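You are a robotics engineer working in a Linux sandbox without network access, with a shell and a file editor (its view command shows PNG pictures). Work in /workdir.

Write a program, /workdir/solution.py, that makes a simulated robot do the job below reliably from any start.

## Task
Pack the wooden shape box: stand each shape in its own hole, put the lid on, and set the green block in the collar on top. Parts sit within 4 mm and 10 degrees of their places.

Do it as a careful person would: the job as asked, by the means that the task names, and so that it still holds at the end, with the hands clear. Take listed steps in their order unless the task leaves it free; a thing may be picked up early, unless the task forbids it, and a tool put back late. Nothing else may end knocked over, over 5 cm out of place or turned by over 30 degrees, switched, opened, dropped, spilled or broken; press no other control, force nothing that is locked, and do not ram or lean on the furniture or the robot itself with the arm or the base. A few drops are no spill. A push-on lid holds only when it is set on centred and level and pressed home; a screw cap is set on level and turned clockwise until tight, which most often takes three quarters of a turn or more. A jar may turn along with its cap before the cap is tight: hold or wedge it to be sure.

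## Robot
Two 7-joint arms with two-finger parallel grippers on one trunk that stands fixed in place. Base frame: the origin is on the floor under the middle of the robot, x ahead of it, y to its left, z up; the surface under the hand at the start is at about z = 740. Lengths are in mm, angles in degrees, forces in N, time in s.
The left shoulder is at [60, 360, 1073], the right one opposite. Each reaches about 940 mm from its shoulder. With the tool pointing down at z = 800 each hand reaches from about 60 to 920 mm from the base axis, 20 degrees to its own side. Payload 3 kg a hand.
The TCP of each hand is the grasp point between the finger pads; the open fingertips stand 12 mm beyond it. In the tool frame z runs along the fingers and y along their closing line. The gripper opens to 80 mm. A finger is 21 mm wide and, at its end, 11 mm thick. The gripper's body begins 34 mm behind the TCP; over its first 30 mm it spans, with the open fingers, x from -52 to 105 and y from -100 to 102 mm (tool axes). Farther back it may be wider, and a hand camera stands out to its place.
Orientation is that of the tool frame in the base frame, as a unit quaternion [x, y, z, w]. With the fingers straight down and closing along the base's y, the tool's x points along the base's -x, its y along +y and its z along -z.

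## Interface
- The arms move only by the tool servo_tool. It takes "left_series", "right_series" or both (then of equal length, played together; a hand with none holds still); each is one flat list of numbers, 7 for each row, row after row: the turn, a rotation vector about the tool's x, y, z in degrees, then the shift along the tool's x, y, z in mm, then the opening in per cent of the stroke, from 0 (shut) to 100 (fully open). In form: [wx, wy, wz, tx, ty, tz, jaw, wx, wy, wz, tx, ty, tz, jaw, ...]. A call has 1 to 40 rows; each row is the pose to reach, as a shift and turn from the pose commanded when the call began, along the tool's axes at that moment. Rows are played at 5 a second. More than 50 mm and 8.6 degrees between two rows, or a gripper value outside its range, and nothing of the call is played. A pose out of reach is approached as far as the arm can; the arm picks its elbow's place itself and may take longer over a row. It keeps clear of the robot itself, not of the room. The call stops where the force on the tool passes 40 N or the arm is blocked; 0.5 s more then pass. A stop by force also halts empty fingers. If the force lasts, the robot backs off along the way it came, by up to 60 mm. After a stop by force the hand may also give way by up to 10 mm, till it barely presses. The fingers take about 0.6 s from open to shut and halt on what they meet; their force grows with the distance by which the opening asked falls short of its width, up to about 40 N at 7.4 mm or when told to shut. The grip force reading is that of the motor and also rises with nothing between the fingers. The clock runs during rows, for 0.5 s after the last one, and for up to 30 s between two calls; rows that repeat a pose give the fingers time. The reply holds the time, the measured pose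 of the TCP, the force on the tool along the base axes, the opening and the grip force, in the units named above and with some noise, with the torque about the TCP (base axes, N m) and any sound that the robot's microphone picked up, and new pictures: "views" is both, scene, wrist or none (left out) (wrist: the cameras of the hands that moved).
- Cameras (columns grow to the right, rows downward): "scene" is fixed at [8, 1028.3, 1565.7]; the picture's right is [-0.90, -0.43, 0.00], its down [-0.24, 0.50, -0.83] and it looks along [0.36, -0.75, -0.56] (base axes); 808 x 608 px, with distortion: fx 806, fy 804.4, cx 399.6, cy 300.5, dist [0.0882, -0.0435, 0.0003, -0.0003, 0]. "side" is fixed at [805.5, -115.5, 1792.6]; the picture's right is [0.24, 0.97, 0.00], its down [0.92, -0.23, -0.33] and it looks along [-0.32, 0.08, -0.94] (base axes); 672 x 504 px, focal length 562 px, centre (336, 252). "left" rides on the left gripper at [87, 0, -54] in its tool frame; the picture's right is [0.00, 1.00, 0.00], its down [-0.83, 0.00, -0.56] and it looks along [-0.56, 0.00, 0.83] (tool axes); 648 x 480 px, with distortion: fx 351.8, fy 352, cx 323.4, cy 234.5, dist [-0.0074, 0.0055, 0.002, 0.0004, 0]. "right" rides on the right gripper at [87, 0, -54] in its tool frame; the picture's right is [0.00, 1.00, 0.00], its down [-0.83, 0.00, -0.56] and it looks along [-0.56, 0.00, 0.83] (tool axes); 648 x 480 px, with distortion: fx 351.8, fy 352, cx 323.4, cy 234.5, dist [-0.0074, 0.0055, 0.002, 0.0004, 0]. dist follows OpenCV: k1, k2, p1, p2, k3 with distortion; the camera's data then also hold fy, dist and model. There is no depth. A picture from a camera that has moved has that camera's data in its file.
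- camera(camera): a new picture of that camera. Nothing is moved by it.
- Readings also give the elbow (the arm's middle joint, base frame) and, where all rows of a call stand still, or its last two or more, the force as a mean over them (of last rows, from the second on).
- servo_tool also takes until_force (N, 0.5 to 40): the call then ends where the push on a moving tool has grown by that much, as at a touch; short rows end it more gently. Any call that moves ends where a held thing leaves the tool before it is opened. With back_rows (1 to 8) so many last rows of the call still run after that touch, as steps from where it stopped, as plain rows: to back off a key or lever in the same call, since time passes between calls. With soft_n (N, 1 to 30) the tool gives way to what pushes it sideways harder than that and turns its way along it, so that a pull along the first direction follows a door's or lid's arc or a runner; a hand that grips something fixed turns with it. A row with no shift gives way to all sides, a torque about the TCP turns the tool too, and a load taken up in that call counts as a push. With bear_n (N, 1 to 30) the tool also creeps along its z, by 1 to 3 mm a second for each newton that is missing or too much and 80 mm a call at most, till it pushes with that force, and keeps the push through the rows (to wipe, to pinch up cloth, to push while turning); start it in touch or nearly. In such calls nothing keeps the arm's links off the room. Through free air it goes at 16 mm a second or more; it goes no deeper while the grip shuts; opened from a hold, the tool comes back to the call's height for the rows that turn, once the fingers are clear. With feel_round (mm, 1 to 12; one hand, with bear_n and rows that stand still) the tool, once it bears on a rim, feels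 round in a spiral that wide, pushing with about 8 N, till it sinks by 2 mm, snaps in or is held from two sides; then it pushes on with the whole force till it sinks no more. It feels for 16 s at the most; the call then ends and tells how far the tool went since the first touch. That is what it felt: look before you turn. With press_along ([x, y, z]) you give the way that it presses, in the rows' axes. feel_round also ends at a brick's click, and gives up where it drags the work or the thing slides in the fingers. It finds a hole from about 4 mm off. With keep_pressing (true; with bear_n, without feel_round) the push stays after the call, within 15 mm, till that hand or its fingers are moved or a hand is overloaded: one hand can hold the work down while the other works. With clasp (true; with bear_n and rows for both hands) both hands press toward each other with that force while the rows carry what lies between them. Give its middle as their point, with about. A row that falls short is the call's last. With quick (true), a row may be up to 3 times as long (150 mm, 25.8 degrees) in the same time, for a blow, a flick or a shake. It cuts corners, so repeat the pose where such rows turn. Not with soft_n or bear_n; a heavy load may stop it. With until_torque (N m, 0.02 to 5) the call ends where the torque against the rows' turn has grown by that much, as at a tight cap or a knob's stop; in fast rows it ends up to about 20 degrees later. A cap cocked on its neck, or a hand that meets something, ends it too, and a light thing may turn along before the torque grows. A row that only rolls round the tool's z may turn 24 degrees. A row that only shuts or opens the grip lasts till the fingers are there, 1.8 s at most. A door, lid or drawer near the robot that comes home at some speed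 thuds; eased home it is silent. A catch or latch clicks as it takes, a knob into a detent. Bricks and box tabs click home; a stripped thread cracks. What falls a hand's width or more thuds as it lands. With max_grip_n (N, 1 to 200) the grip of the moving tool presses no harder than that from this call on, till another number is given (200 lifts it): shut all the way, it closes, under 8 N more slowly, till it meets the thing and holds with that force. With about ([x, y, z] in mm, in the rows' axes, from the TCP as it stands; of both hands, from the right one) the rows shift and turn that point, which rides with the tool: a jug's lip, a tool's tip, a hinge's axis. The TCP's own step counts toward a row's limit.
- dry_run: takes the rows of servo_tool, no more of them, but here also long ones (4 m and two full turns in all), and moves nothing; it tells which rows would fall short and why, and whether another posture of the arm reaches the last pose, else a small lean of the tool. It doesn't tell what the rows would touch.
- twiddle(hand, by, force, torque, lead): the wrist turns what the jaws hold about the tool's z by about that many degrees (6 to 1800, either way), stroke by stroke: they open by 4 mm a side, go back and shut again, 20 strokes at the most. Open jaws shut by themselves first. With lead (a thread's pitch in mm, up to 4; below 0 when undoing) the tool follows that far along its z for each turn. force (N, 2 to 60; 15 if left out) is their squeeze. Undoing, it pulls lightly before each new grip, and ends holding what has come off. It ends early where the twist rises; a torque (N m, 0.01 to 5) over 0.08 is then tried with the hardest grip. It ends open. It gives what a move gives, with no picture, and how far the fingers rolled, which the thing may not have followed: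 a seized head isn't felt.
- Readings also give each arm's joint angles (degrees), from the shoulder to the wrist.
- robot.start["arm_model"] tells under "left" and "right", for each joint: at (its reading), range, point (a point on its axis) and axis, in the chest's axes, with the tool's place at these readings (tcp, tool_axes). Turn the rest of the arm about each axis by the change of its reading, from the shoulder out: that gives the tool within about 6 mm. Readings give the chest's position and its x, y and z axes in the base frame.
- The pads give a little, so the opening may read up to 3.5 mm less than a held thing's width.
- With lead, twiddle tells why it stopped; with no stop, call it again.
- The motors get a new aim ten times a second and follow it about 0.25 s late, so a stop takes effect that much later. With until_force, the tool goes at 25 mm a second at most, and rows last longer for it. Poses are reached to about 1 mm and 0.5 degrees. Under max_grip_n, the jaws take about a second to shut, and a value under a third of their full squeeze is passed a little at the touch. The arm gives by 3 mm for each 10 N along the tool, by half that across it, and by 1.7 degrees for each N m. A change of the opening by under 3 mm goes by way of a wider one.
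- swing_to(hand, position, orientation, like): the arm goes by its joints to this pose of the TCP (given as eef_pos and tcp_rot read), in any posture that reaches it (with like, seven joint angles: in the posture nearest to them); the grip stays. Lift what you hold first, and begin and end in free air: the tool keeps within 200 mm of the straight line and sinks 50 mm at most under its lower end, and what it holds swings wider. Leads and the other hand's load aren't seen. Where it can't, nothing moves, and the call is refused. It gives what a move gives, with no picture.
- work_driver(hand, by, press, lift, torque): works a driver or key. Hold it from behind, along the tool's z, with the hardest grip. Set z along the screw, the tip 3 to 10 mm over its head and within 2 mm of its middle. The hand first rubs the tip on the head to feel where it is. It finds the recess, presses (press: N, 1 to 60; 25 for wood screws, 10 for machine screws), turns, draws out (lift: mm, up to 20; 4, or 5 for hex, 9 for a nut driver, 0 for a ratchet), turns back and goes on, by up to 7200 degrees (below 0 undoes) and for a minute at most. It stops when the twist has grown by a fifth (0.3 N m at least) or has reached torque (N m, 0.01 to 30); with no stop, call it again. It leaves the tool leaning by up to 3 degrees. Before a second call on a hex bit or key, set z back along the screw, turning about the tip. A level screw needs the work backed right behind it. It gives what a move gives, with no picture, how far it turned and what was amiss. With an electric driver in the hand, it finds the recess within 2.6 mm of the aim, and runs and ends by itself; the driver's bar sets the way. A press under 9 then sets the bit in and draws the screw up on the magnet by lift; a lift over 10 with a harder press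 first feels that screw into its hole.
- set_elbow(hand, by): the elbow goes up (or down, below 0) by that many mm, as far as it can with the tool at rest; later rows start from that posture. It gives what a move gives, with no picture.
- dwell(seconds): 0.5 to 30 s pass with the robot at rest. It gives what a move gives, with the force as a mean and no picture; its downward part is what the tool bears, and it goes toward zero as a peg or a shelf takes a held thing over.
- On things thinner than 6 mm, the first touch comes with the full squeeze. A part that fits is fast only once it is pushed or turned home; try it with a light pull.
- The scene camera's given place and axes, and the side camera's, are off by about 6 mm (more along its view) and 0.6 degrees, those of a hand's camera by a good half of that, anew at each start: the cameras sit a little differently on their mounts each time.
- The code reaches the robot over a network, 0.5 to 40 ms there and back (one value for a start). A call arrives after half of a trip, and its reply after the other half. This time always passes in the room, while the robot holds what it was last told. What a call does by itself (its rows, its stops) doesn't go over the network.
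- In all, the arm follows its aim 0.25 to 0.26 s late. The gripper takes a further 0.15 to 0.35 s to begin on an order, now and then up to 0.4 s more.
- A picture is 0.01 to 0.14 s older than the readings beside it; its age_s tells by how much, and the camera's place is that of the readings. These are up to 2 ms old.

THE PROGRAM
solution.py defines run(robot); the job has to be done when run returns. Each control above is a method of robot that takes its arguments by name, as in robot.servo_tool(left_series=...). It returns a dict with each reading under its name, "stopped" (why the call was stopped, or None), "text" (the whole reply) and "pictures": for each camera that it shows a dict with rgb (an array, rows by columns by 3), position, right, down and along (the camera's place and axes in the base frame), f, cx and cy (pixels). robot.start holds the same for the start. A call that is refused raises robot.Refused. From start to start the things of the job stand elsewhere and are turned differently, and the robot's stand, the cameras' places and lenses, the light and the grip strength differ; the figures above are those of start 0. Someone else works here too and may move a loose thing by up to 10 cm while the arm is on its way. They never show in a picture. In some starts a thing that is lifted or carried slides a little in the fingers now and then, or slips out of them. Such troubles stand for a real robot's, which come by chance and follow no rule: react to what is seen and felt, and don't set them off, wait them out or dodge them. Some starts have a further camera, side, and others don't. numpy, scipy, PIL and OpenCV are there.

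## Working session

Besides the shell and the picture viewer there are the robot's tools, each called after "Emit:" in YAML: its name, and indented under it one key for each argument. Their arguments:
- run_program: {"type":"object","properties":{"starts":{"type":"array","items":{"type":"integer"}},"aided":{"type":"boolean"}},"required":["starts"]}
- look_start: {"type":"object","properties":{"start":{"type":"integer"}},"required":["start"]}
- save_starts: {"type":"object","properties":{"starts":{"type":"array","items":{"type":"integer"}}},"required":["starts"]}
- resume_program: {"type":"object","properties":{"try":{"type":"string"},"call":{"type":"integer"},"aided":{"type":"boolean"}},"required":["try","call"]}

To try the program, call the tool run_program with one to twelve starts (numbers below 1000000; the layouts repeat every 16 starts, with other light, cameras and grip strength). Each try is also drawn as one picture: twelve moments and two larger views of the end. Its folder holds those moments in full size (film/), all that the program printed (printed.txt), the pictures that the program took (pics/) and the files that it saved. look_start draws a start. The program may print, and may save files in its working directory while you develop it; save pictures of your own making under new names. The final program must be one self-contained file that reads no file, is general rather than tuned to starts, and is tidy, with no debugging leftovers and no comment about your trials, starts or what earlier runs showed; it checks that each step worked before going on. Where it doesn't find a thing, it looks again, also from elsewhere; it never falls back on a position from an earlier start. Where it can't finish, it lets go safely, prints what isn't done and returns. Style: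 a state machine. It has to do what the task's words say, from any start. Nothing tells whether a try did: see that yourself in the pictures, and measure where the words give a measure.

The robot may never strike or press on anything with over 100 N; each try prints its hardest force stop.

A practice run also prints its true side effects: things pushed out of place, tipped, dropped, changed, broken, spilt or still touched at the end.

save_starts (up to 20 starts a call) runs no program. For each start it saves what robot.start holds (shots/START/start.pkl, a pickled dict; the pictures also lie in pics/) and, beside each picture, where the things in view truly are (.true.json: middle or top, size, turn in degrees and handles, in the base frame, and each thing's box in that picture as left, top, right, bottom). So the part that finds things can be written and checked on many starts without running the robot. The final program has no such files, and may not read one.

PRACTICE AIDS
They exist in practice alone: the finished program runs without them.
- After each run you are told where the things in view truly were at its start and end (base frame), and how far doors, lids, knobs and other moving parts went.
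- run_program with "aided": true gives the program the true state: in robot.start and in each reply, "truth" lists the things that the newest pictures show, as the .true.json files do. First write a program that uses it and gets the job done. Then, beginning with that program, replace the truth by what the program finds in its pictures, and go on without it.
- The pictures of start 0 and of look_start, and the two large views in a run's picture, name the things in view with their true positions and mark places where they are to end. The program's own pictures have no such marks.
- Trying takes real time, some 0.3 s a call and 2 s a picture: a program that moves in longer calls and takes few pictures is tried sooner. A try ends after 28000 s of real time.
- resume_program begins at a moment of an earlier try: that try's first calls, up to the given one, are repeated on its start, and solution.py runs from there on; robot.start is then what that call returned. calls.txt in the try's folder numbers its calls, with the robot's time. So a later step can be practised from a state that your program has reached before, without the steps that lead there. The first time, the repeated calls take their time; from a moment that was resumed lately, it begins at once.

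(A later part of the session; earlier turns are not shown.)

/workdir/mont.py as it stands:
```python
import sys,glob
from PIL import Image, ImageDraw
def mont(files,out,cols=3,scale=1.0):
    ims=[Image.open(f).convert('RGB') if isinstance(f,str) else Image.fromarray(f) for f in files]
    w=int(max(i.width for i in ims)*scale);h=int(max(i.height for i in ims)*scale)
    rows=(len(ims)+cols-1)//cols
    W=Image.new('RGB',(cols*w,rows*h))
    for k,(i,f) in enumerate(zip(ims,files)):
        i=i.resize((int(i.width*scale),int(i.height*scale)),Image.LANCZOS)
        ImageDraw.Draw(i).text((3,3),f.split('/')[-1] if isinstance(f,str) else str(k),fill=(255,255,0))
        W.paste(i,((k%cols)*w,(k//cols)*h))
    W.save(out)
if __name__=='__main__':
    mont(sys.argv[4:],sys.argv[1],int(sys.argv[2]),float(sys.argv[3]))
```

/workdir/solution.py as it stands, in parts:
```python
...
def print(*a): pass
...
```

Emit:
run_program:
  starts: [25,26,27,28,29,30,31,32]
  aided: true

```text
start 25: the program ran to its end; ended at 60 s after 25 calls; force stops 0; side effects: none; picture: runs/006_start25/film.png
truly, at the start (base frame, mm): square shape middle [486.0, -222.0, 760.0], turned -174.0 degrees; oval shape middle [449.0, -35.0, 760.0], turned -83.0 degrees; hexagon shape middle [631.0, -246.0, 760.0], turned -148.0 degrees; rectangle shape middle [695.0, -36.0, 760.0], turned -130.0 degrees; diamond shape middle [610.0, -173.0, 760.0], turned 102.0 degrees; star shape middle [769.0, -195.0, 760.0], turned 82.0 degrees; parallelogram shape middle [409.0, -102.0, 760.0], turned 150.0 degrees; clover shape middle [599.0, -71.0, 760.0], turned 133.0 degrees; shape box lid middle [468.0, 401.0, 772.0], turned -118.0 degrees; top block middle [305.0, -21.0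, 760.0], turned -159.0 degrees; shape box middle [595.0, 125.0, 764.0], turned -90.0 degrees; shape set leaflet middle [913.0, 184.0, 873.0], turned -91.0 degrees; face plate middle [565.0, -465.0, 748.0], turned -89.0 degrees; battery pack middle [710.0, -380.0, 749.0], turned -84.0 degrees; rumble motor middle [695.0, -455.0, 751.0], turned -90.0 degrees
truly, at the end (base frame, mm): square shape middle [486.0, -222.0, 760.0], turned -174.0 degrees; oval shape middle [449.0, -35.0, 760.0], turned -83.0 degrees; hexagon shape middle [631.0, -246.0, 760.0], turned -148.0 degrees; rectangle shape middle [695.0, -36.0, 760.0], turned -130.0 degrees; diamond shape middle [610.0, -173.0, 760.0], turned 102.0 degrees; star shape middle [769.0, -195.0, 760.0], turned 82.0 degrees; parallelogram shape middle [409.0, -102.0, 760.0], turned 150.0 degrees; clover shape middle [599.0, -71.0, 760.0], turned 133.0 degrees; shape box lid middle [468.0, 401.0, 772.0], turned -118.0 degrees; top block middle [305.0, -21.0, 760.0], turned -159.0 degrees; shape box middle [595.0, 125.0, 764.0], turned -90.0 degrees

start 26: the program ran to its end; ended at 59 s after 25 calls; force stops 0; side effects: none; picture: runs/006_start26/film.png
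truly, at the start (base frame, mm): square shape middle [736.0, 39.0, 760.0], turned -116.0 degrees; oval shape middle [520.0, 4.0, 760.0], turned 43.0 degrees; hexagon shape middle [618.0, -162.0, 760.0], turned -38.0 degrees; rectangle shape middle [403.0, 10.0, 760.0], turned -124.0 degrees; diamond shape middle [873.0, -17.0, 760.0], turned 37.0 degrees; star shape middle [311.0, -57.0, 760.0], turned -120.0 degrees; parallelogram shape middle [634.0, -39.0, 760.0], turned 179.0 degrees; clover shape middle [723.0, -256.0, 760.0], turned 130.0 degrees; shape box lid middle [459.0, 491.0, 772.0], turned -113.0 degrees; top block middle [805.0, -96.0, 760.0], turned -63.0 degrees; shape box middle [595.0, 175.0, 764.0], turned -90.0 degrees; tennis ball middle [837.0, -278.0, 777.0], turned 86.0 degrees; battery pack middle [710.0, -330.0, 749.0], turned -84.0 degrees; odds dish middle [837.0, -278.0, 753.0], turned 86.0 degrees; rumble motor middle [695.0, -405.0, 751.0], turned -90.0 degrees; brass thumb nut middle [750.0, -405.0, 748.0], turned -90.0 degrees
truly, at the end (base frame, mm): square shape middle [736.0, 39.0, 760.0], turned -116.0 degrees; oval shape middle [520.0, 4.0, 760.0], turned 43.0 degrees; hexagon shape middle [618.0, -162.0, 760.0], turned -38.0 degrees; rectangle shape middle [403.0, 10.0, 760.0], turned -124.0 degrees; diamond shape middle [873.0, -17.0, 760.0], turned 37.0 degrees; star shape middle [311.0, -57.0, 760.0], turned -120.0 degrees; parallelogram shape middle [634.0, -39.0, 760.0], turned 179.0 degrees; clover shape middle [723.0, -256.0, 760.0], turned 130.0 degrees; shape box lid middle [459.0, 491.0, 772.0], turned -113.0 degrees; top block middle [805.0, -96.0, 760.0], turned -63.0 degrees; tennis ball middle [837.0,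 -278.0, 777.0], turned 86.0 degrees; odds dish middle [837.0, -278.0, 753.0], turned 86.0 degrees; battery pack middle [710.0, -330.0, 749.0], turned -84.0 degrees; brass thumb nut middle [750.0, -405.0, 748.0], turned -90.0 degrees; shape box middle [595.0, 175.0, 764.0], turned -90.0 degrees; shape set leaflet middle [902.0, 246.0, 873.0], turned -92.0 degrees

start 27: the program ran to its end; ended at 55 s after 25 calls; force stops 0; side effects: none; picture: runs/006_start27/film.png
truly, at the start (base frame, mm): square shape middle [756.0, -6.0, 760.0], turned 11.0 degrees; oval shape middle [752.0, -103.0, 760.0], turned 163.0 degrees; hexagon shape middle [532.0, -174.0, 760.0], turned 72.0 degrees; rectangle shape middle [349.0, -112.0, 760.0], turned 14.0 degrees; diamond shape middle [657.0, -141.0, 760.0], turned -8.0 degrees; star shape middle [472.0, -248.0, 760.0], turned -31.0 degrees; parallelogram shape middle [489.0, -373.0, 760.0], turned 79.0 degrees; clover shape middle [550.0, -338.0, 760.0], turned 100.0 degrees; shape box lid middle [576.0, 327.0, 772.0], turned 135.0 degrees; top block middle [610.0, -225.0, 760.0], turned -27.0 degrees; shape box middle [595.0, 25.0, 764.0], turned -90.0 degrees; battery pack middle [710.0, -480.0, 749.0], turned -84.0 degrees; tennis ball middle [804.0, -440.0, 777.0], turned 71.0 degrees; odds dish middle [804.0, -440.0, 753.0], turned 71.0 degrees; face plate middle [565.0, -565.0, 748.0], turned -89.0 degrees; rumble motor middle [695.0, -555.0, 751.0], turned -90.0 degrees
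truly, at the end (base frame, mm): square shape middle [756.0, -6.0, 760.0], turned 11.0 degrees; oval shape middle [752.0, -103.0, 760.0], turned 163.0 degrees; hexagon shape middle [532.0, -174.0, 760.0], turned 72.0 degrees; rectangle shape middle [349.0, -112.0, 760.0], turned 14.0 degrees; diamond shape middle [657.0, -141.0, 760.0], turned -8.0 degrees; star shape middle [472.0, -248.0, 760.0], turned -31.0 degrees; parallelogram shape middle [489.0, -373.0, 760.0], turned 79.0 degrees; clover shape middle [550.0, -338.0, 760.0], turned 100.0 degrees; shape box lid middle [576.0, 327.0, 772.0], turned 135.0 degrees; top block middle [610.0, -225.0, 760.0], turned -27.0 degrees; shape box middle [595.0, 25.0, 764.0], turned -90.0 degrees; battery pack middle [710.0, -480.0, 749.0], turned -84.0 degrees; tennis ball middle [804.0, -440.0, 777.0], turned 71.0 degrees; odds dish middle [804.0, -440.0, 753.0], turned 71.0 degrees; rumble motor middle [695.0, -555.0, 751.0], turned -90.0 degrees; face plate middle [565.0, -565.0, 748.0], turned -89.0 degrees

start 28: the program ran to its end; ended at 58 s after 25 calls; force stops 0; side effects: none; picture: runs/006_start28/film.png
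truly, at the start (base frame, mm): square shape middle [622.0, -131.0, 760.0], turned 148.0 degrees; oval shape middle [388.0, -273.0, 760.0], turned 33.0 degrees; hexagon shape middle [685.0, -392.0, 760.0], turned 116.0 degrees; rectangle shape middle [534.0, -216.0, 760.0], turned -96.0 degrees; diamond shape middle [614.0, -202.0, 760.0], turned 71.0 degrees; star shape middle [617.0, -274.0, 760.0], turned -27.0 degrees; parallelogram shape middle [735.0, -143.0, 760.0], turned -70.0 degrees; clover shape middle [566.0, -127.0, 760.0], turned -5.0 degrees; shape box lid middle [577.0, 341.0, 772.0], turned 70.0 degrees; top block middle [693.0, -293.0, 760.0], turned -147.0 degrees; shape box middle [595.0, 25.0, 764.0], turned -90.0 degrees; shape set leaflet middle [902.0, 156.0, 873.0], turned -90.0 degrees; face plate middle [565.0, -565.0, 748.0], turned -89.0 degrees; battery pack middle [710.0, -480.0, 749.0], turned -84.0 degrees
truly, at the end (base frame, mm): square shape middle [622.0, -131.0, 760.0], turned 148.0 degrees; oval shape middle [388.0, -273.0, 760.0], turned 33.0 degrees; hexagon shape middle [685.0, -392.0, 760.0], turned 116.0 degrees; rectangle shape middle [534.0, -216.0, 760.0], turned -96.0 degrees; diamond shape middle [614.0, -202.0, 760.0], turned 71.0 degrees; star shape middle [617.0, -274.0, 760.0], turned -27.0 degrees; parallelogram shape middle [735.0, -143.0, 760.0], turned -70.0 degrees; clover shape middle [566.0, -127.0, 760.0], turned -5.0 degrees; shape box lid middle [577.0, 341.0, 772.0], turned 70.0 degrees; top block middle [693.0, -293.0, 760.0], turned -147.0 degrees; tennis ball middle [865.0, -279.0, 777.0], turned 50.0 degrees; odds dish middle [865.0, -279.0, 753.0], turned 50.0 degrees; battery pack middle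 [710.0, -480.0, 749.0], turned -84.0 degrees; rumble motor middle [695.0, -555.0, 751.0], turned -90.0 degrees; brass thumb nut middle [750.0, -555.0, 748.0], turned -90.0 degrees; face plate middle [565.0, -565.0, 748.0], turned -89.0 degrees

start 29: the program ran to its end; ended at 58 s after 25 calls; force stops 0; side effects: none; picture: runs/006_start29/film.png
truly, at the start (base frame, mm): square shape middle [802.0, 258.0, 760.0], turned -68.0 degrees; oval shape middle [795.0, 184.0, 760.0], turned 126.0 degrees; hexagon shape middle [709.0, -191.0, 760.0], turned -100.0 degrees; rectangle shape middle [593.0, 71.0, 760.0], turned 155.0 degrees; diamond shape middle [428.0, 36.0, 760.0], turned -76.0 degrees; star shape middle [540.0, -48.0, 760.0], turned -157.0 degrees; parallelogram shape middle [473.0, -103.0, 760.0], turned -36.0 degrees; clover shape middle [668.0, 25.0, 760.0], turned -141.0 degrees; shape box lid middle [673.0, 542.0, 772.0], turned 90.0 degrees; top block middle [579.0, -136.0, 760.0], turned 58.0 degrees; shape box middle [645.0, 225.0, 764.0], turned -90.0 degrees; battery pack middle [760.0, -280.0, 749.0], turned -84.0 degrees; face plate middle [615.0, -365.0, 748.0], turned -89.0 degrees
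truly, at the end (base frame, mm): square shape middle [802.0, 258.0, 760.0], turned -68.0 degrees; oval shape middle [795.0, 184.0, 760.0], turned 126.0 degrees; hexagon shape middle [709.0, -191.0, 760.0], turned -100.0 degrees; rectangle shape middle [593.0, 71.0, 760.0], turned 155.0 degrees; diamond shape middle [428.0, 36.0, 760.0], turned -76.0 degrees; star shape middle [540.0, -48.0, 760.0], turned -157.0 degrees; parallelogram shape middle [473.0, -103.0, 760.0], turned -36.0 degrees; clover shape middle [668.0, 25.0, 760.0], turned -141.0 degrees; shape box lid middle [673.0, 542.0, 772.0], turned 90.0 degrees; top block middle [579.0, -136.0, 760.0], turned 58.0 degrees; battery pack middle [760.0, -280.0, 749.0], turned -84.0 degrees; face plate middle [615.0, -365.0, 748.0], turned -89.0 degrees; brass thumb nut middle [800.0, -355.0, 748.0], turned -90.0 degrees; tennis ball middle [894.0, -234.0, 777.0], turned 66.0 degrees; odds dish middle [894.0, -234.0, 753.0], turned 66.0 degrees; brass thumb nut middle [800.0, -415.0, 748.0], turned -90.0 degrees

start 30: the program ran to its end; ended at 55 s after 25 calls; force stops 0; side effects: none; picture: runs/006_start30/film.png
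truly, at the start (base frame, mm): square shape middle [688.0, 26.0, 760.0], turned -142.0 degrees; oval shape middle [531.0, -89.0, 760.0], turned 77.0 degrees; hexagon shape middle [446.0, -57.0, 760.0], turned -112.0 degrees; rectangle shape middle [664.0, -228.0, 760.0], turned -109.0 degrees; diamond shape middle [420.0, 51.0, 760.0], turned 69.0 degrees; star shape middle [484.0, 29.0, 760.0], turned -92.0 degrees; parallelogram shape middle [751.0, -14.0, 760.0], turned 62.0 degrees; clover shape middle [659.0, -86.0, 760.0], turned -115.0 degrees; shape box lid middle [407.0, 467.0, 772.0], turned 124.0 degrees; top block middle [755.0, -122.0, 760.0], turned -23.0 degrees; shape box middle [595.0, 175.0, 764.0], turned -90.0 degrees; battery pack middle [710.0, -330.0, 749.0], turned -84.0 degrees; face plate middle [565.0, -415.0, 748.0], turned -89.0 degrees; tennis ball middle [863.0, -187.0, 777.0], turned 85.0 degrees; rumble motor middle [695.0, -405.0, 751.0], turned -90.0 degrees; odds dish middle [863.0, -187.0, 753.0], turned 85.0 degrees
truly, at the end (base frame, mm): square shape middle [688.0, 26.0, 760.0], turned -142.0 degrees; oval shape middle [531.0, -89.0, 760.0], turned 77.0 degrees; hexagon shape middle [446.0, -57.0, 760.0], turned -112.0 degrees; rectangle shape middle [664.0, -228.0, 760.0], turned -109.0 degrees; diamond shape middle [420.0, 51.0, 760.0], turned 69.0 degrees; star shape middle [484.0, 29.0, 760.0], turned -92.0 degrees; parallelogram shape middle [751.0, -14.0, 760.0], turned 62.0 degrees; clover shape middle [659.0, -86.0, 760.0], turned -115.0 degrees; shape box lid middle [407.0, 467.0, 772.0], turned 124.0 degrees; top block middle [755.0, -122.0, 760.0], turned -23.0 degrees; tennis ball middle [863.0, -187.0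, 777.0], turned 85.0 degrees; odds dish middle [863.0, -187.0, 753.0], turned 85.0 degrees; battery pack middle [710.0, -330.0, 749.0], turned -84.0 degrees; brass thumb nut middle [750.0, -405.0, 748.0], turned -90.0 degrees; rumble motor middle [695.0, -405.0, 751.0], turned -90.0 degrees; shape set leaflet middle [899.0, 183.0, 873.0], turned -95.0 degrees

start 31: the program ran to its end; ended at 57 s after 25 calls; force stops 0; side effects: none; picture: runs/006_start31/film.png
truly, at the start (base frame, mm): square shape middle [759.0, -158.0, 760.0], turned 27.0 degrees; oval shape middle [563.0, -29.0, 760.0], turned 129.0 degrees; hexagon shape middle [487.0, 37.0, 760.0], turned 108.0 degrees; rectangle shape middle [460.0, 171.0, 760.0], turned -110.0 degrees; diamond shape middle [730.0, -25.0, 760.0], turned -39.0 degrees; star shape middle [519.0, -281.0, 760.0], turned -126.0 degrees; parallelogram shape middle [557.0, -138.0, 760.0], turned 42.0 degrees; clover shape middle [647.0, -103.0, 760.0], turned 17.0 degrees; shape box lid middle [698.0, 400.0, 772.0], turned 89.0 degrees; top block middle [851.0, -84.0, 760.0], turned -89.0 degrees; shape box middle [645.0, 125.0, 764.0], turned -90.0 degrees; battery pack middle [760.0, -380.0, 749.0], turned -84.0 degrees
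truly, at the end (base frame, mm): square shape middle [759.0, -158.0, 760.0], turned 27.0 degrees; oval shape middle [563.0, -29.0, 760.0], turned 129.0 degrees; hexagon shape middle [487.0, 37.0, 760.0], turned 108.0 degrees; rectangle shape middle [460.0, 171.0, 760.0], turned -110.0 degrees; diamond shape middle [730.0, -25.0, 760.0], turned -39.0 degrees; star shape middle [519.0, -281.0, 760.0], turned -126.0 degrees; parallelogram shape middle [557.0, -138.0, 760.0], turned 42.0 degrees; clover shape middle [647.0, -103.0, 760.0], turned 17.0 degrees; shape box lid middle [698.0, 400.0, 772.0], turned 89.0 degrees; top block middle [851.0, -84.0, 760.0], turned -89.0 degrees; tennis ball middle [913.0, -331.0, 777.0], turned 90.0 degrees; odds dish middle [913.0, -331.0, 753.0], turned 90.0 degrees; shape box middle [645.0, 125.0, 764.0], turned -90.0 degrees; shape set leaflet middle [957.0, 172.0, 873.0], turned -92.0 degrees; face plate middle [615.0, -465.0, 748.0], turned -89.0 degrees

start 32: the program ran to its end; ended at 58 s after 25 calls; force stops 0; side effects: none; picture: runs/006_start32/film.png
truly, at the start (base frame, mm): square shape middle [697.0, -255.0, 760.0], turned -159.0 degrees; oval shape middle [557.0, -177.0, 760.0], turned 165.0 degrees; hexagon shape middle [357.0, -227.0, 760.0], turned -118.0 degrees; rectangle shape middle [619.0, -369.0, 760.0], turned 118.0 degrees; diamond shape middle [452.0, -127.0, 760.0], turned 143.0 degrees; star shape middle [720.0, -335.0, 760.0], turned 172.0 degrees; parallelogram shape middle [747.0, -131.0, 760.0], turned -62.0 degrees; clover shape middle [414.0, 21.0, 760.0], turned -5.0 degrees; shape box lid middle [552.0, 275.0, 772.0], turned -106.0 degrees; top block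 middle [497.0, -248.0, 760.0], turned -58.0 degrees; shape box middle [595.0, 25.0, 764.0], turned -90.0 degrees; battery pack middle [710.0, -480.0, 749.0], turned -84.0 degrees; shape set leaflet middle [902.0, -51.0, 873.0], turned -94.0 degrees; face plate middle [565.0, -565.0, 748.0], turned -89.0 degrees; tennis ball middle [798.0, -440.0, 777.0], turned 78.0 degrees
truly, at the end (base frame, mm): square shape middle [697.0, -255.0, 760.0], turned -159.0 degrees; oval shape middle [557.0, -177.0, 760.0], turned 165.0 degrees; hexagon shape middle [357.0, -227.0, 760.0], turned -118.0 degrees; rectangle shape middle [619.0, -369.0, 760.0], turned 118.0 degrees; diamond shape middle [452.0, -127.0, 760.0], turned 143.0 degrees; star shape middle [720.0, -335.0, 760.0], turned 172.0 degrees; parallelogram shape middle [747.0, -131.0, 760.0], turned -62.0 degrees; clover shape middle [414.0, 21.0, 760.0], turned -5.0 degrees; shape box lid middle [552.0, 275.0, 772.0], turned -106.0 degrees; top block middle [497.0, -248.0, 760.0], turned -58.0 degrees; shape box middle [595.0, 25.0, 764.0], turned -90.0 degrees; battery pack middle [710.0, -480.0, 749.0], turned -84.0 degrees; face plate middle [565.0, -565.0, 748.0], turned -89.0 degrees; tennis ball middle [798.0, -440.0, 777.0], turned 78.0 degrees; odds dish middle [798.0, -440.0, 753.0], turned 78.0 degrees; rumble motor middle [695.0, -555.0, 751.0], turned -90.0 degrees
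```

```bash
cd /workdir; cat > logs.py <<'E'
import pickle,glob,numpy as np
np.set_printoptions(precision=2,suppress=True,linewidth=200)
def load(n):
    d=glob.glob(f'runs/00[56]_start{n}')[0]
    log=pickle.load(open(d+'/log.pkl','rb'))
    T={}
    for h,r,t in log:
        for x in r.get('truth',[]): T[x['name']]=x
    return log,T
E
python3 - <<'E'
from logs import *
from mont import mont
ims=[]
for n in range(17,33):
    log,T=load(n)
    s=[r['pictures'][h]['rgb'] for h,r,t in log if t=='survey']
    ims+=s[:2]
    print(n,[(k[-7:],v['centre'][:2],v['yaw']) for k,v in T.items() if 'leaflet' in k or 'lid' in k], log[0][1]['chest position'])
mont(ims,'v/a.png',6,.42)
E
```

```text
17 [('box lid', [506.0, 477.0], 133.0), ('leaflet', [879.0, 239.0], -95.0)] [0.0, 0.1, 1073.1]
18 [('box lid', [590.0, 473.0], 61.0), ('leaflet', [900.0, 99.0], -89.0)] [-0.0, -0.1, 1072.9]
19 [('box lid', [583.0, 442.0], -170.0), ('leaflet', [911.0, 143.0], -88.0)] [-0.2, 0.1, 1072.8]
20 [('box lid', [452.0, 459.0], 167.0), ('leaflet', [871.0, 208.0], -100.0)] [0.2, -0.1, 1073.0]
21 [('box lid', [608.0, 393.0], 31.0), ('leaflet', [968.0, 6.0], -90.0)] [-0.0, 0.1, 1072.8]
22 [('box lid', [574.0, 331.0], 137.0), ('leaflet', [841.0, 84.0], -92.0)] [-0.2, 0.1, 1073.2]
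23 [('box lid', [556.0, 389.0], 70.0), ('leaflet', [885.0, 212.0], -94.0)] [0.0, 0.1, 1073.1]
24 [('box lid', [464.0, 361.0], -146.0), ('leaflet', [899.0, 33.0], -94.0)] [0.0, -0.1, 1072.8]
25 [('box lid', [468.0, 401.0], -118.0), ('leaflet', [913.0, 184.0], -91.0)] [-0.0, 0.1, 1072.8]
26 [('box lid', [459.0, 491.0], -113.0), ('leaflet', [902.0, 246.0], -92.0)] [-0.2, -0.0, 1073.0]
27 [('box lid', [576.0, 327.0], 135.0), ('leaflet', [903.0, -1.0], -85.0)] [0.0, 0.1, 1073.0]
28 [('box lid', [577.0, 341.0], 70.0), ('leaflet', [902.0, 156.0], -90.0)] [-0.1, 0.0, 1072.9]
29 [('box lid', [673.0, 542.0], 90.0), ('leaflet', [938.0, 342.0], -89.0)] [-0.2, -0.1, 1072.9]
30 [('box lid', [407.0, 467.0], 124.0), ('leaflet', [899.0, 183.0], -95.0)] [-0.2, 0.0, 1073.1]
31 [('box lid', [698.0, 400.0], 89.0), ('leaflet', [957.0, 172.0], -92.0)] [0.0, 0.2, 1072.9]
32 [('box lid', [552.0, 275.0], -106.0), ('leaflet', [902.0, -51.0], -94.0)] [0.1, 0.0, 1073.0]
```

View /workdir/v/a.png

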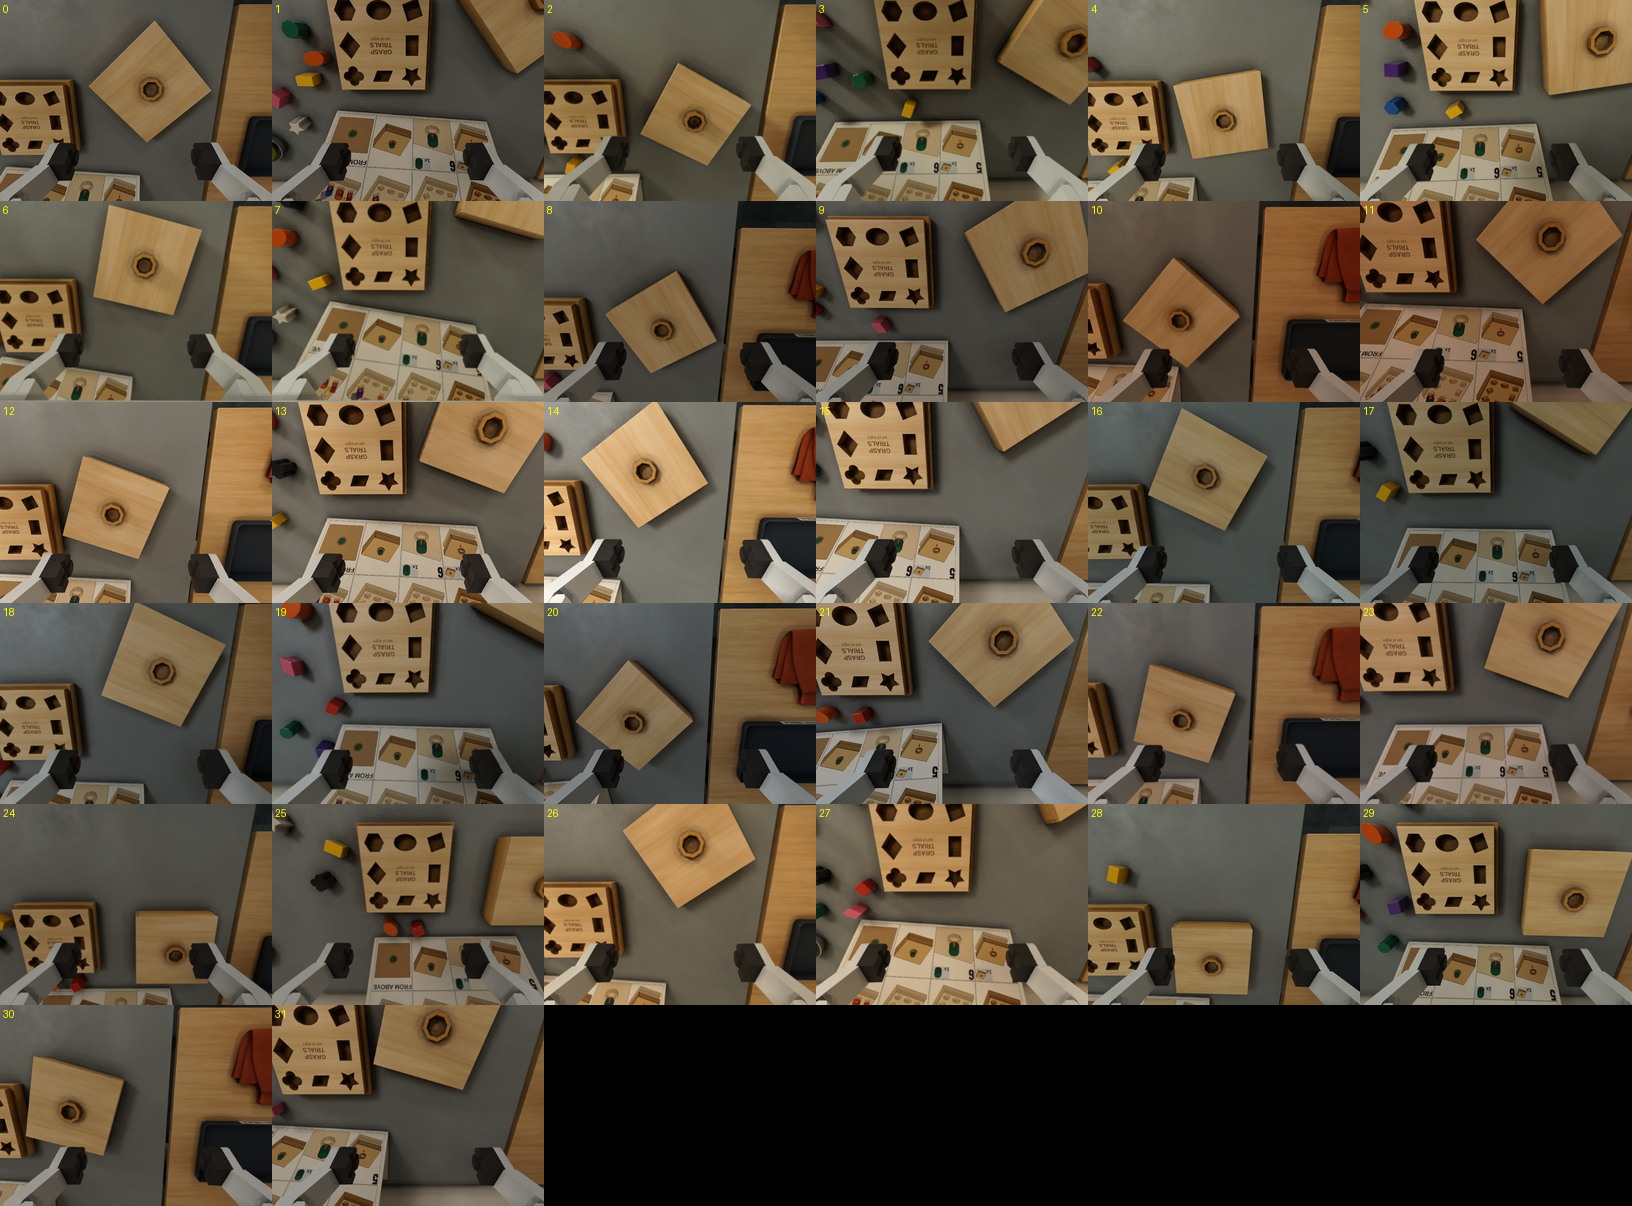

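```bash
mkdir -p /workdir/src; cd /workdir; cat > src/a_geometry.py <<'E'
"""Pack the shape box: every shape into its hole, the lid on, the green block into the collar.

Things are found in the pictures of the hand cameras by matching their outlines. Each hand camera
is first calibrated on the box. A state machine (class Job) then moves one thing at a time and
checks every step by sight and by touch. Lengths are in mm, angles in degrees, forces in N.
"""
import itertools
from dataclasses import dataclass

import cv2
import numpy as np
from scipy.ndimage import gaussian_filter1d
from scipy.spatial.transform import Rotation

TABLE = 740.0
UP = np.array([0.0, 0.0, 1.0])


# ---------------------------------------------------------------------------- geometry

def turn(axis, degrees):
    """Rotation matrix about a named axis."""
    c, s = np.cos(np.radians(degrees)), np.sin(np.radians(degrees))
    return np.array({"x": [[1, 0, 0], [0, c, -s], [0, s, c]],
                     "y": [[c, 0, s], [0, 1, 0], [-s, 0, c]],
                     "z": [[c, -s, 0], [s, c, 0], [0, 0, 1]]}[axis])


def frame(axes=None, place=(0.0, 0.0, 0.0)):
    """A pose as a 4 x 4 matrix."""
    pose = np.eye(4)
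    pose[:3, 3] = place
    if axes is not None:
        pose[:3, :3] = axes
    return pose


def inverse(pose):
    return frame(pose[:3, :3].T, -pose[:3, :3].T @ pose[:3, 3])


def apply(pose, points):
    return points @ pose[:3, :3].T + pose[:3, 3]


def raised(pose, height):
    return frame(place=(0, 0, height)) @ pose


def nudged(pose, step):
    """The pose shifted by step[:3] and turned about its own origin by step[3:]."""
    return frame(Rotation.from_rotvec(step[3:], degrees=True).as_matrix() @ pose[:3, :3],
                 pose[:3, 3] + step[:3])


def rotation_vector(axes):
    return Rotation.from_matrix(axes).as_rotvec(degrees=True)


def difference(a, b):
    """Distance and angle between two poses."""
    return (np.linalg.norm(a[:3, 3] - b[:3, 3]),
            np.linalg.norm(rotation_vector(a[:3, :3] @ b[:3, :3].T)))


def tilt(pose):
    return np.degrees(np.arccos(np.clip(pose[2, 2], -1, 1)))


def heading(vector):
    return np.degrees(np.arctan2(vector[1], vector[0]))


def wrapped(angle, middle=0.0):
    return (angle - middle + 180) % 360 - 180 + middle


def unit(vectors):
    return vectors / np.maximum(np.linalg.norm(vectors, axis=-1, keepdims=True), 1e-9)


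def grid(xs, ys):
    return np.array(list(itertools.product(xs, ys)), float)


def disc(centre, radius, step):
    line = np.arange(-(radius // step), radius // step + 1) * step
    spots = grid(line, line)
    return spots[np.linalg.norm(spots, axis=1) <= radius] + centre[:2]


def at_height(outline, height):
    return np.column_stack([outline, np.full(len(outline), float(height))])


def polygon(corners, radius, first=0.0):
    angles = np.radians(first + 360 * np.arange(corners) / corners)
    return radius * np.column_stack([np.cos(angles), np.sin(angles)])


def rectangle(width, depth, shear=0.0):
    return np.array([[width - shear, -depth], [width + shear, depth],
                     [-width + shear, depth], [-width - shear, -depth]]) / 2


def star(outer, inner):
    return np.stack([polygon(5, outer, 90), polygon(5, inner, 126)], axis=1).reshape(-1, 2)


def clover(offset, radius):
    """Four round lobes on the axes."""
    span = 45 + np.degrees(np.arcsin(offset / radius / np.sqrt(2)))
    angles = np.radians(np.linspace(-span, span, 13)[:-1])
    lobe = np.column_stack([offset + radius * np.cos(angles), radius * np.sin(angles)])
    return np.vstack([lobe @ turn("z", 90 * k)[:2, :2].T for k in range(4)])


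def along_outline(corners, spacing):
    """Points along a closed line of 3D corners, clear of the corners, with their directions."""
    points, directions = [], []
    for a, b in zip(corners, np.roll(corners, -1, axis=0)):
        count = max(1, round(np.linalg.norm(b - a) / spacing))
        points += [a + (b - a) * t for t in (np.arange(count) + 0.75) / (count + 0.5)]
        directions += [unit(b - a)] * count
    return np.array(points), np.array(directions)


class Prism:
    """A counter-clockwise outline drawn out along z, with a table of distances from it."""

    def __init__(self, outline, low, high):
        self.outline, self.low, self.high = np.asarray(outline, float), low, high
        self.span = np.abs(self.outline).max() + 40
        self.cell = self.span / 300
        inside = np.zeros((601, 601), np.uint8)
        corners = np.round((self.outline + self.span) / self.cell * 16).astype(np.int32)
        cv2.fillPoly(inside, [corners], 1, shift=4)
        self.field = self.cell * (
            cv2.distanceTransform(1 - inside, cv2.DIST_L2, cv2.DIST_MASK_PRECISE)
            - cv2.distanceTransform(inside, cv2.DIST_L2, cv2.DIST_MASK_PRECISE) + inside)

    def flat_distance(self, points):
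        near = np.clip(points[..., :2], -self.span, self.span)
        index = np.round((near + self.span) / self.cell).astype(int)
        return self.field[index[..., 1], index[..., 0]] + np.abs(points[..., :2] - near).max(axis=-1)

    def distance(self, points):
        """Distance from the surface, below zero inside."""
        flat = self.flat_distance(points)
        over = np.maximum(self.low - points[:, 2], points[:, 2] - self.high)
        return np.hypot(np.maximum(flat, 0), np.maximum(over, 0)) + np.minimum(np.maximum(flat, over), 0)

    def hides(self, points, eye, margin):
        """Whether the prism, grown by the margin, stands between the points and the eye."""
        rays = eye - points
        rise = np.where(np.abs(rays[:, 2]) < 1e-6, 1e-6, rays[:, 2])
        ends = (np.array([[self.low - margin], [self.high + margin]]) - points[:, 2]) / rise
        first, last = np.clip(np.sort(ends, axis=0), 0, 1)
        steps = first[:, None] + (last - first)[:, None] * np.linspace(0, 1, 24)
        samples = points[:, None, :2] + steps[..., None] * rays[:, None, :2]
        return (last > first) & (self.flat_distance(samples).min(axis=1) < margin)


E
cat > src/b_things.py <<'E'
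# ---------------------------------------------------------------------------- the things

class Thing:
    """A rigid thing made of prisms. Its pose is None while it is not known."""

    def __init__(self, name, prisms, colour, symmetry=1, grips=()):
        self.name, self.prisms, self.colour = name, prisms, colour
        self.symmetry = symmetry    # turns about z that leave it the same
        self.grips = grips          # directions along which the fingers hold it well
        self.pose = None
        self.corners = np.vstack([at_height(p.outline, z) for p in prisms for z in (p.low, p.high)])
        self.radius = np.linalg.norm(self.corners, axis=1).max()

    def twins(self, pose):
        """All poses that look the same as this one."""
        return [pose @ frame(turn("z", 360 * k / self.symmetry)) for k in range(self.symmetry)]

    def resting(self, axes, spot, floor):
        """The pose with these axes that rests on a floor at a spot."""
        return frame(axes, (spot[0], spot[1], floor - (self.corners @ axes[2]).min()))

    def upright(self, step):
        return [turn("z", yaw) for yaw in np.arange(0, 360 / self.symmetry, step)]

    def distance(self, points):
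        own = apply(inverse(self.pose), points)
        return np.min([prism.distance(own) for prism in self.prisms], axis=0)

    def hides(self, points, eye, margin, pose=None):
        back = inverse(self.pose if pose is None else pose)
        return np.any([prism.hides(apply(back, points), apply(back, eye), margin)
                       for prism in self.prisms], axis=0)


class Board(Thing):
    """A large thing that is known by the edges of its light faces."""

    def __init__(self, name, prisms, colour, faces, normal=UP, **more):
        super().__init__(name, prisms, colour, **more)
        lines = [along_outline(corners, spacing) for corners, spacing in faces]
        self.points, self.directions = map(np.vstack, zip(*lines))
        self.outward = np.cross(self.directions, normal)

    def contour(self, eye):
        return self.points, self.directions, self.outward


class Block(Thing):
    """A small coloured prism that is known by its silhouette."""
    HALF = 19.7

    def __init__(self, name, outline, colour, symmetry, grips, seat):
        super().__init__(name, [Prism(outline, -self.HALF, self.HALF)], colour, symmetry, grips)
        self.seat = seat            # its pose when packed, in the frame of what holds it
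        edges = []
        sides = np.cross(at_height(unit(np.roll(outline, -1, axis=0) - outline), 0), UP)
        for end in (1, -1):
            points, directions = along_outline(at_height(outline, end * self.HALF), 3.0)
            edges += [(p, d, np.cross(d, UP), end * UP) for p, d in zip(points, directions)]
        for corner, before, after in zip(outline, np.roll(sides, 1, axis=0), sides):
            if np.cross(before, after)[2] > 0:
                edges += [((*corner, z), UP, before, after) for z in np.linspace(-17, 17, 12)]
        self.points, self.directions, self.face_a, self.face_b = map(np.array, zip(*edges))

    def contour(self, eye):
        """Points of the silhouette, their directions and the ways out, seen from the eye."""
        rays = eye - self.points
        rim = ((self.face_a * rays).sum(axis=1) > 0) != ((self.face_b * rays).sum(axis=1) > 0)
        points, directions, rays = self.points[rim], self.directions[rim], unit(rays[rim])
        outward = unit(np.cross(directions, rays))
        outward *= np.sign((outward * (self.face_a + self.face_b)[rim]).sum(axis=1))[:, None]
        free = ~self.prisms[0].hides(points + 1.2 * outward - 60 * rays, eye, 0.0)
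        return points[free], directions[free], outward[free]


BOX_LEDGE, BOX_TOP, HOLE_PITCH = 30.0, 48.0, 64.0
LID_TOP, COLLAR_TOP = 50.0, 65.0
LEAFLET_STANDING = turn("x", 90)

# name: outline, outline of its hole, colour, symmetry, grips, and the hole's column, row and turn
SHAPES = {
    "star": (star(21.4, 11.5), star(23.9, 12.75), "white", 5, (18, 54, 90, 126, 162), (-1, 1, 0)),
    "parallelogram": (rectangle(31.3, 22.4, 9.7), rectangle(34.5, 25.3, 11), "pink", 2, (90, -23.5), (0, 1, 0)),
    "clover": (clover(11.5, 9.6), clover(11.5, 10.7), "black", 4, (45, 135), (1, 1, 0)),
    "rectangle": (rectangle(23.4, 37.4), rectangle(26.3, 40.3), "yellow", 2, (0, 90), (-1, 0, 0)),
    "diamond": (polygon(4, 1) * (19.6, 24.0), polygon(4, 1) * (21.5, 26.3), "purple", 2, (39.2, -39.2), (1, 0, 0)),
    "square": (rectangle(27.4, 27.4), rectangle(30.7, 30.7), "red", 4, (0, 90), (-1, -1, 20)),
    "oval": (polygon(40, 1) * (22.3, 15.3), polygon(40, 1) * (23.55, 16.6), "orange", 2, (90,), (0, -1, 0)),
    "hexagon": (polygon(6, 18.7), polygon(6, 20.5), "blue", 6, (30, 90, 150), (1, -1, 0)),
}


def make_things():
    """The shapes, the box, the lid, the green block and what stands in the way."""
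    shapes, holes = [], []
    for name, (outline, hole, colour, symmetry, grips, (column, row, angle)) in SHAPES.items():
        seat = frame(turn("z", angle), (column * HOLE_PITCH, row * HOLE_PITCH, BOX_LEDGE + 20))
        shapes.append(Block(name, outline, colour, symmetry, grips, seat))
        holes.append((apply(seat, at_height(hole[::-1], BOX_TOP - seat[2, 3])), 4.0))
    box = Board("box", [Prism(rectangle(206, 206), 0, BOX_LEDGE), Prism(rectangle(190, 190), 0, BOX_TOP)],
                "wood", holes + [(at_height(rectangle(190, 190), BOX_TOP), 6.0)])
    collar = polygon(8, 26.0, 22.5)
    lid = Board("lid", [Prism(rectangle(206, 206), 0, LID_TOP), Prism(collar, 0, COLLAR_TOP)], "wood",
                [(at_height(rectangle(205, 205), LID_TOP), 6.0), (at_height(collar, COLLAR_TOP), 3.0),
                 (at_height(polygon(8, 19.3, 22.5)[::-1], COLLAR_TOP), 3.0)],
                symmetry=4, grips=(0, 90, 45, 135))
    block = Block("green block", polygon(8, 17.6, 22.5), "green", 8, (0, 45, 90, 135),
                  frame(place=(0, 0, LID_TOP + 20)))
    page = np.array([[0, 0, -210], [0, 0, 210], [142, 265, 210], [142, 265, -210]], float)
    leaflet = Board("leaflet", [Prism([[0, 0], [200, 0], [142, 265]], -210, 210)], "white",
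                    [(page, 8.0)], normal=unit(np.array([-265.0, 142.0, 0.0])))
    ball = Thing("ball in its dish", [Prism(polygon(24, 48), 0, 28), Prism(polygon(24, 36), 0, 71)], "lime")
    return shapes, box, lid, block, leaflet, ball


# The gripper in its tool frame: convex pieces, each given by sections (z, x from, x to, y from, y to).
FINGER = [[(12, -9, 9, 0, 11), (6, -10.5, 10.5, 0, 15), (-8, -10.5, 10.5, 0, 19)],
          [(-8, -10.5, 10.5, 4, 19), (-22, -10.5, 10.5, 10, 26), (-36, -10.5, 10.5, 10, 26)]]
HAND = [[(-34, -14, 14, -102, 102), (-70, -21, 21, -102, 102), (-116, -31, 31, -102, 102)],
        [(-40, -53, -14, -16, 16), (-88, -53, -14, -16, 16)],
        [(-46, 91, 93, -17, 17), (-59, 74, 102, -17, 17), (-73, 55, 111, -17, 17), (-100, 20, 80, -17, 17)],
        [(-105, -46, 46, -46, 46), (-260, -55, 55, -55, 55)]]


def skin(piece, spacing):
    """Points on the surface of a convex piece."""
    sections = np.array(piece, float)[::-1]
    points = []
    for z in np.union1d(sections[:, 0], np.arange(sections[0, 0], sections[-1, 0], spacing)):
        x0, x1, y0, y1 = (np.interp(z, sections[:, 0], sections[:, k]) for k in range(1, 5))
        xs, ys = (np.linspace(a, b, int((b - a) / spacing) + 2) for a, b in ((x0, x1), (y0, y1)))
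        rim = grid(xs, ys) if z == sections[-1, 0] else np.vstack([grid(xs, (y0, y1)), grid((x0, x1), ys)])
        points.append(at_height(rim, z))
    return np.vstack(points)


FINGER_SKINS = [skin(piece, 6.0) for piece in FINGER]
HAND_SKIN = np.vstack([skin(piece, 18.0) for piece in HAND])


def fingers(opening):
    """Point clouds of the pieces of both fingers."""
    return [(points + (0, opening / 2, 0)) * (1, side, 1) for points in FINGER_SKINS for side in (1, -1)]


E
cat > src/c_seeing.py <<'E'
# ---------------------------------------------------------------------------- seeing

# hue, its tolerance, least and most saturation, least and most brightness (the table's is 1)
COLOURS = {
    "red": (3, 8, 0.55, 1.1, 0.2, 9), "orange": (19, 6, 0.7, 1.1, 0.3, 9), "yellow": (42, 8, 0.75, 1.1, 0.4, 9),
    "pink": (346, 10, 0.35, 0.8, 0.4, 9), "purple": (266, 20, 0.3, 1.1, 0.15, 9),
    "blue": (217, 16, 0.4, 1.1, 0.2, 9), "green": (153, 20, 0.35, 1.1, 0.12, 9),
    "lime": (64, 10, 0.6, 1.1, 0.6, 9), "wood": (32, 10, 0.3, 0.7, 1.1, 9),
    "white": (0, 999, -1, 0.27, 1.15, 9), "black": (0, 999, -1, 0.45, -1, 0.48),
    "table": (0, 999, -1, 0.2, 0.5, 1.5),
}


def ramp(values, width):
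    return np.clip(values / width + 0.5, 0, 1)


class Eye:
    """A hand camera: where it sits on the tool and how it renders the table's grey."""

    def __init__(self, tool, picture):
        self.given = inverse(tool) @ self.given_pose(picture)
        self.mount = self.given
        self.grey = None

    @staticmethod
    def given_pose(picture):
        axes = np.column_stack([picture["right"], picture["down"], picture["along"]])
        return frame(Rotation.from_matrix(axes).as_matrix(), picture["position"])

    def balance(self, views):
        """Take the most common weak colour of these views as the table's."""
        pixels = np.vstack([view.rgb[:330:4, ::4].reshape(-1, 3) for view in views]) + 1
        shades = np.log(pixels) @ np.array([[1, 0, 0.1], [-1, -1, 0.1], [0, 1, 0.1]])
        shades_near = (np.abs(shades[:, :2]).max(axis=1) < 0.25) & (pixels[:, 1] > 35)
        for width in (0.2, 0.12, 0.08):
            shades_near = np.linalg.norm(shades - np.median(shades[shades_near], axis=0), axis=1) < width
        self.grey = np.median(pixels[shades_near], axis=0).astype(np.float32)


class View:
    """A picture of a hand camera, with the tool's pose and opening when it was taken."""

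    def __init__(self, eye, picture, place, opening):
        self.eye = eye
        self.rgb = cv2.GaussianBlur(np.asarray(picture["rgb"], np.float32), (0, 0), 0.6)
        self.size = np.array(self.rgb.shape[1::-1])
        self.focal = np.array([picture["f"], picture.get("fy", picture["f"])], float)
        self.centre = np.array([picture["cx"], picture["cy"]], float)
        self.distortion = np.array(picture.get("dist", np.zeros(5)), float)
        self.tool = frame((Eye.given_pose(picture) @ inverse(eye.given))[:3, :3], place)
        covered = np.zeros(self.rgb.shape[:2], np.uint8)
        for points in fingers(opening):
            pixels = self.project(apply(self.tool, points[points[:, 2] > -30]))
            cv2.fillConvexPoly(covered, cv2.convexHull(pixels.astype(np.int32)), 1)
        covered[[0, -1], :] = covered[:, [0, -1]] = 1
        self.clear = cv2.dilate(covered, np.ones((11, 11), np.uint8)) == 0
        self.cache = {}

    @property
    def camera(self):
        return self.tool @ self.eye.mount

    def pixels(self, local):
        """Pixels of points given in the camera's frame."""
        depth = np.maximum(local[..., 2], 1.0)
        x, y = np.clip(local[..., 0] / depth, -1.5, 1.5), np.clip(local[..., 1] / depth, -1.5, 1.5)
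        k1, k2, p1, p2, k3 = self.distortion.tolist()
        r2 = x * x + y * y
        gain = 1 + r2 * (k1 + r2 * (k2 + r2 * k3)) + 2 * (p1 * y + p2 * x)
        return np.stack([x * gain + p2 * r2, y * gain + p1 * r2], axis=-1) * self.focal + self.centre

    def project(self, points):
        return self.pixels(apply(inverse(self.camera), points))

    def on_level(self, pixel, height):
        """The point at this height that a pixel shows."""
        camera = self.camera
        ray = camera[:3, :3] @ np.append((pixel - self.centre) / self.focal, 1.0)
        return camera[:3, 3] + ray * (height - camera[2, 3]) / min(ray[2], -1e-3)

    def read(self, image, pixels):
        index = np.clip(pixels + 0.5, 0, self.size - 1).astype(int)
        return image[index[..., 1], index[..., 0]]

    def shows(self, points, others=()):
        """Which points are in the picture, hidden neither by the fingers nor by other things."""
        seen = self.read(self.clear, self.project(points))
        for other in others:
            if seen.any():
                seen &= ~other.hides(points, self.camera[:3, 3], 1.5)
        return seen

    def likeness(self, colour):
        """How much each pixel has this colour, from 0 to 1."""
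        if "hsv" not in self.cache:
            balanced = cv2.GaussianBlur(self.rgb, (0, 0), 0.8) / self.eye.grey + 0.02
            self.cache["hsv"] = cv2.split(cv2.cvtColor(balanced, cv2.COLOR_RGB2HSV))
        if colour not in self.cache:
            hue, saturation, value = self.cache["hsv"]
            middle, tolerance, pale, strong, dark, light = COLOURS[colour]
            self.cache[colour] = (ramp(tolerance - np.abs(wrapped(hue - middle)), 6)
                                  * ramp(np.minimum(saturation - pale, strong - saturation), 0.16)
                                  * ramp(np.minimum(value / max(dark, 1e-3) - 1, 1 - value / light), 0.5))
        return self.cache[colour]


E
cat > build.py <<'E'
import glob,sys
core=''.join(open(f).read() for f in sorted(glob.glob('src/[a-y]_*.py'))).rstrip()+'\n'
open('core.py','w').write(core)
if len(sys.argv)>1:
    open('solution.py','w').write(core+(open('src/z_dev.py').read() if sys.argv[1]=='dev' else ''))
E
cat >> logs.py <<'E'
import core as K
from scipy.spatial.transform import Rotation as Rot
NAMES={'green block':'top block','lid':'shape box lid','box':'shape box','leaflet':'shape set leaflet'}
OFFS={'oval':90,'diamond':90,'clover':45}
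def toolof(r,h): return K.frame(Rot.from_quat(r[h+'_tcp_rot']).as_matrix(),r[h+'_eef_pos'])
def views_of(log):
    st=log[0][1]
    eyes={h:K.Eye(toolof(st,h),st['pictures'][h]) for h in('left','right')}
    V=[]
    for h,r,t in log[1:]:
        if h in r['pictures']:
            v=K.View(eyes[h],r['pictures'][h],r[h+'_eef_pos'],r[h+'_grip_width']);v.tag=t;v.hand=h;V.append(v)
    for h in eyes: eyes[h].balance([v for v in V if v.hand==h and v.tag=='survey'])
    return eyes,V
def truepose(th,T):
    t=T[NAMES.get(th.name,th.name+' shape')];c=np.array(t['centre'],float)
    if th.name in('box','lid'): c[2]=t['foot_top_z'][0]
    if th.name=='leaflet':
        R=K.turn('z',t['yaw']+90);c=c-R[:,0]*95;c[2]=740
        return K.frame(R@K.LEAFLET_STANDING,c)
    return K.frame(K.turn('z',t['yaw']+OFFS.get(th.name,0)),c)
import cv2
def draw(v,things,scale=1,poses=None):
    im=cv2.resize(np.clip(v.rgb*(110/v.eye.grey.mean()),0,255).astype(np.uint8),None,fx=scale,fy=scale)
    cs,_=cv2.findContours((~v.clear).astype(np.uint8),cv2.RETR_LIST,cv2.CHAIN_APPROX_NONE)
    cv2.drawContours(im,[c*scale for c in cs],-1,(0,0,255),1)
    for i,th in enumerate(things):
        pose=th.pose if poses is None else poses[i]
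        if pose is None or not hasattr(th,'contour'): continue
        P,D,O=th.contour(K.apply(K.inverse(pose),v.camera[:3,3]))
        for u in (v.project(K.apply(pose,P))+.5)*scale-.5:
            cv2.circle(im,(int(u[0]*16),int(u[1]*16)),16,(0,255,255),-1,shift=4)
    return im
E
python3 build.py; python3 - <<'E'
from logs import *
from mont import mont
log,T=load(17);eyes,V=views_of(log)
sh,box,lid,blk,leaf,ball=K.make_things()
th=sh+[box,lid,blk,leaf]
for t in th: t.pose=truepose(t,T)
print({h:(e.grey,e.given[:3,3]) for h,e in eyes.items()},len(K.HAND_SKIN),[len(f) for f in K.FINGER_SKINS],len(box.points))
mont([draw(V[i],th) for i in(1,5,9,15,17,19)],'v/a.png',3,.85)
E
```

```text
{'left': (array([83.12, 81.31, 73.54], dtype=float32), array([ 85.8,  -0.6, -53.5])), 'right': (array([82.72, 82.11, 76.47], dtype=float32), array([ 87.7,   0.1, -53. ]))} 684 [107, 128] 416
```

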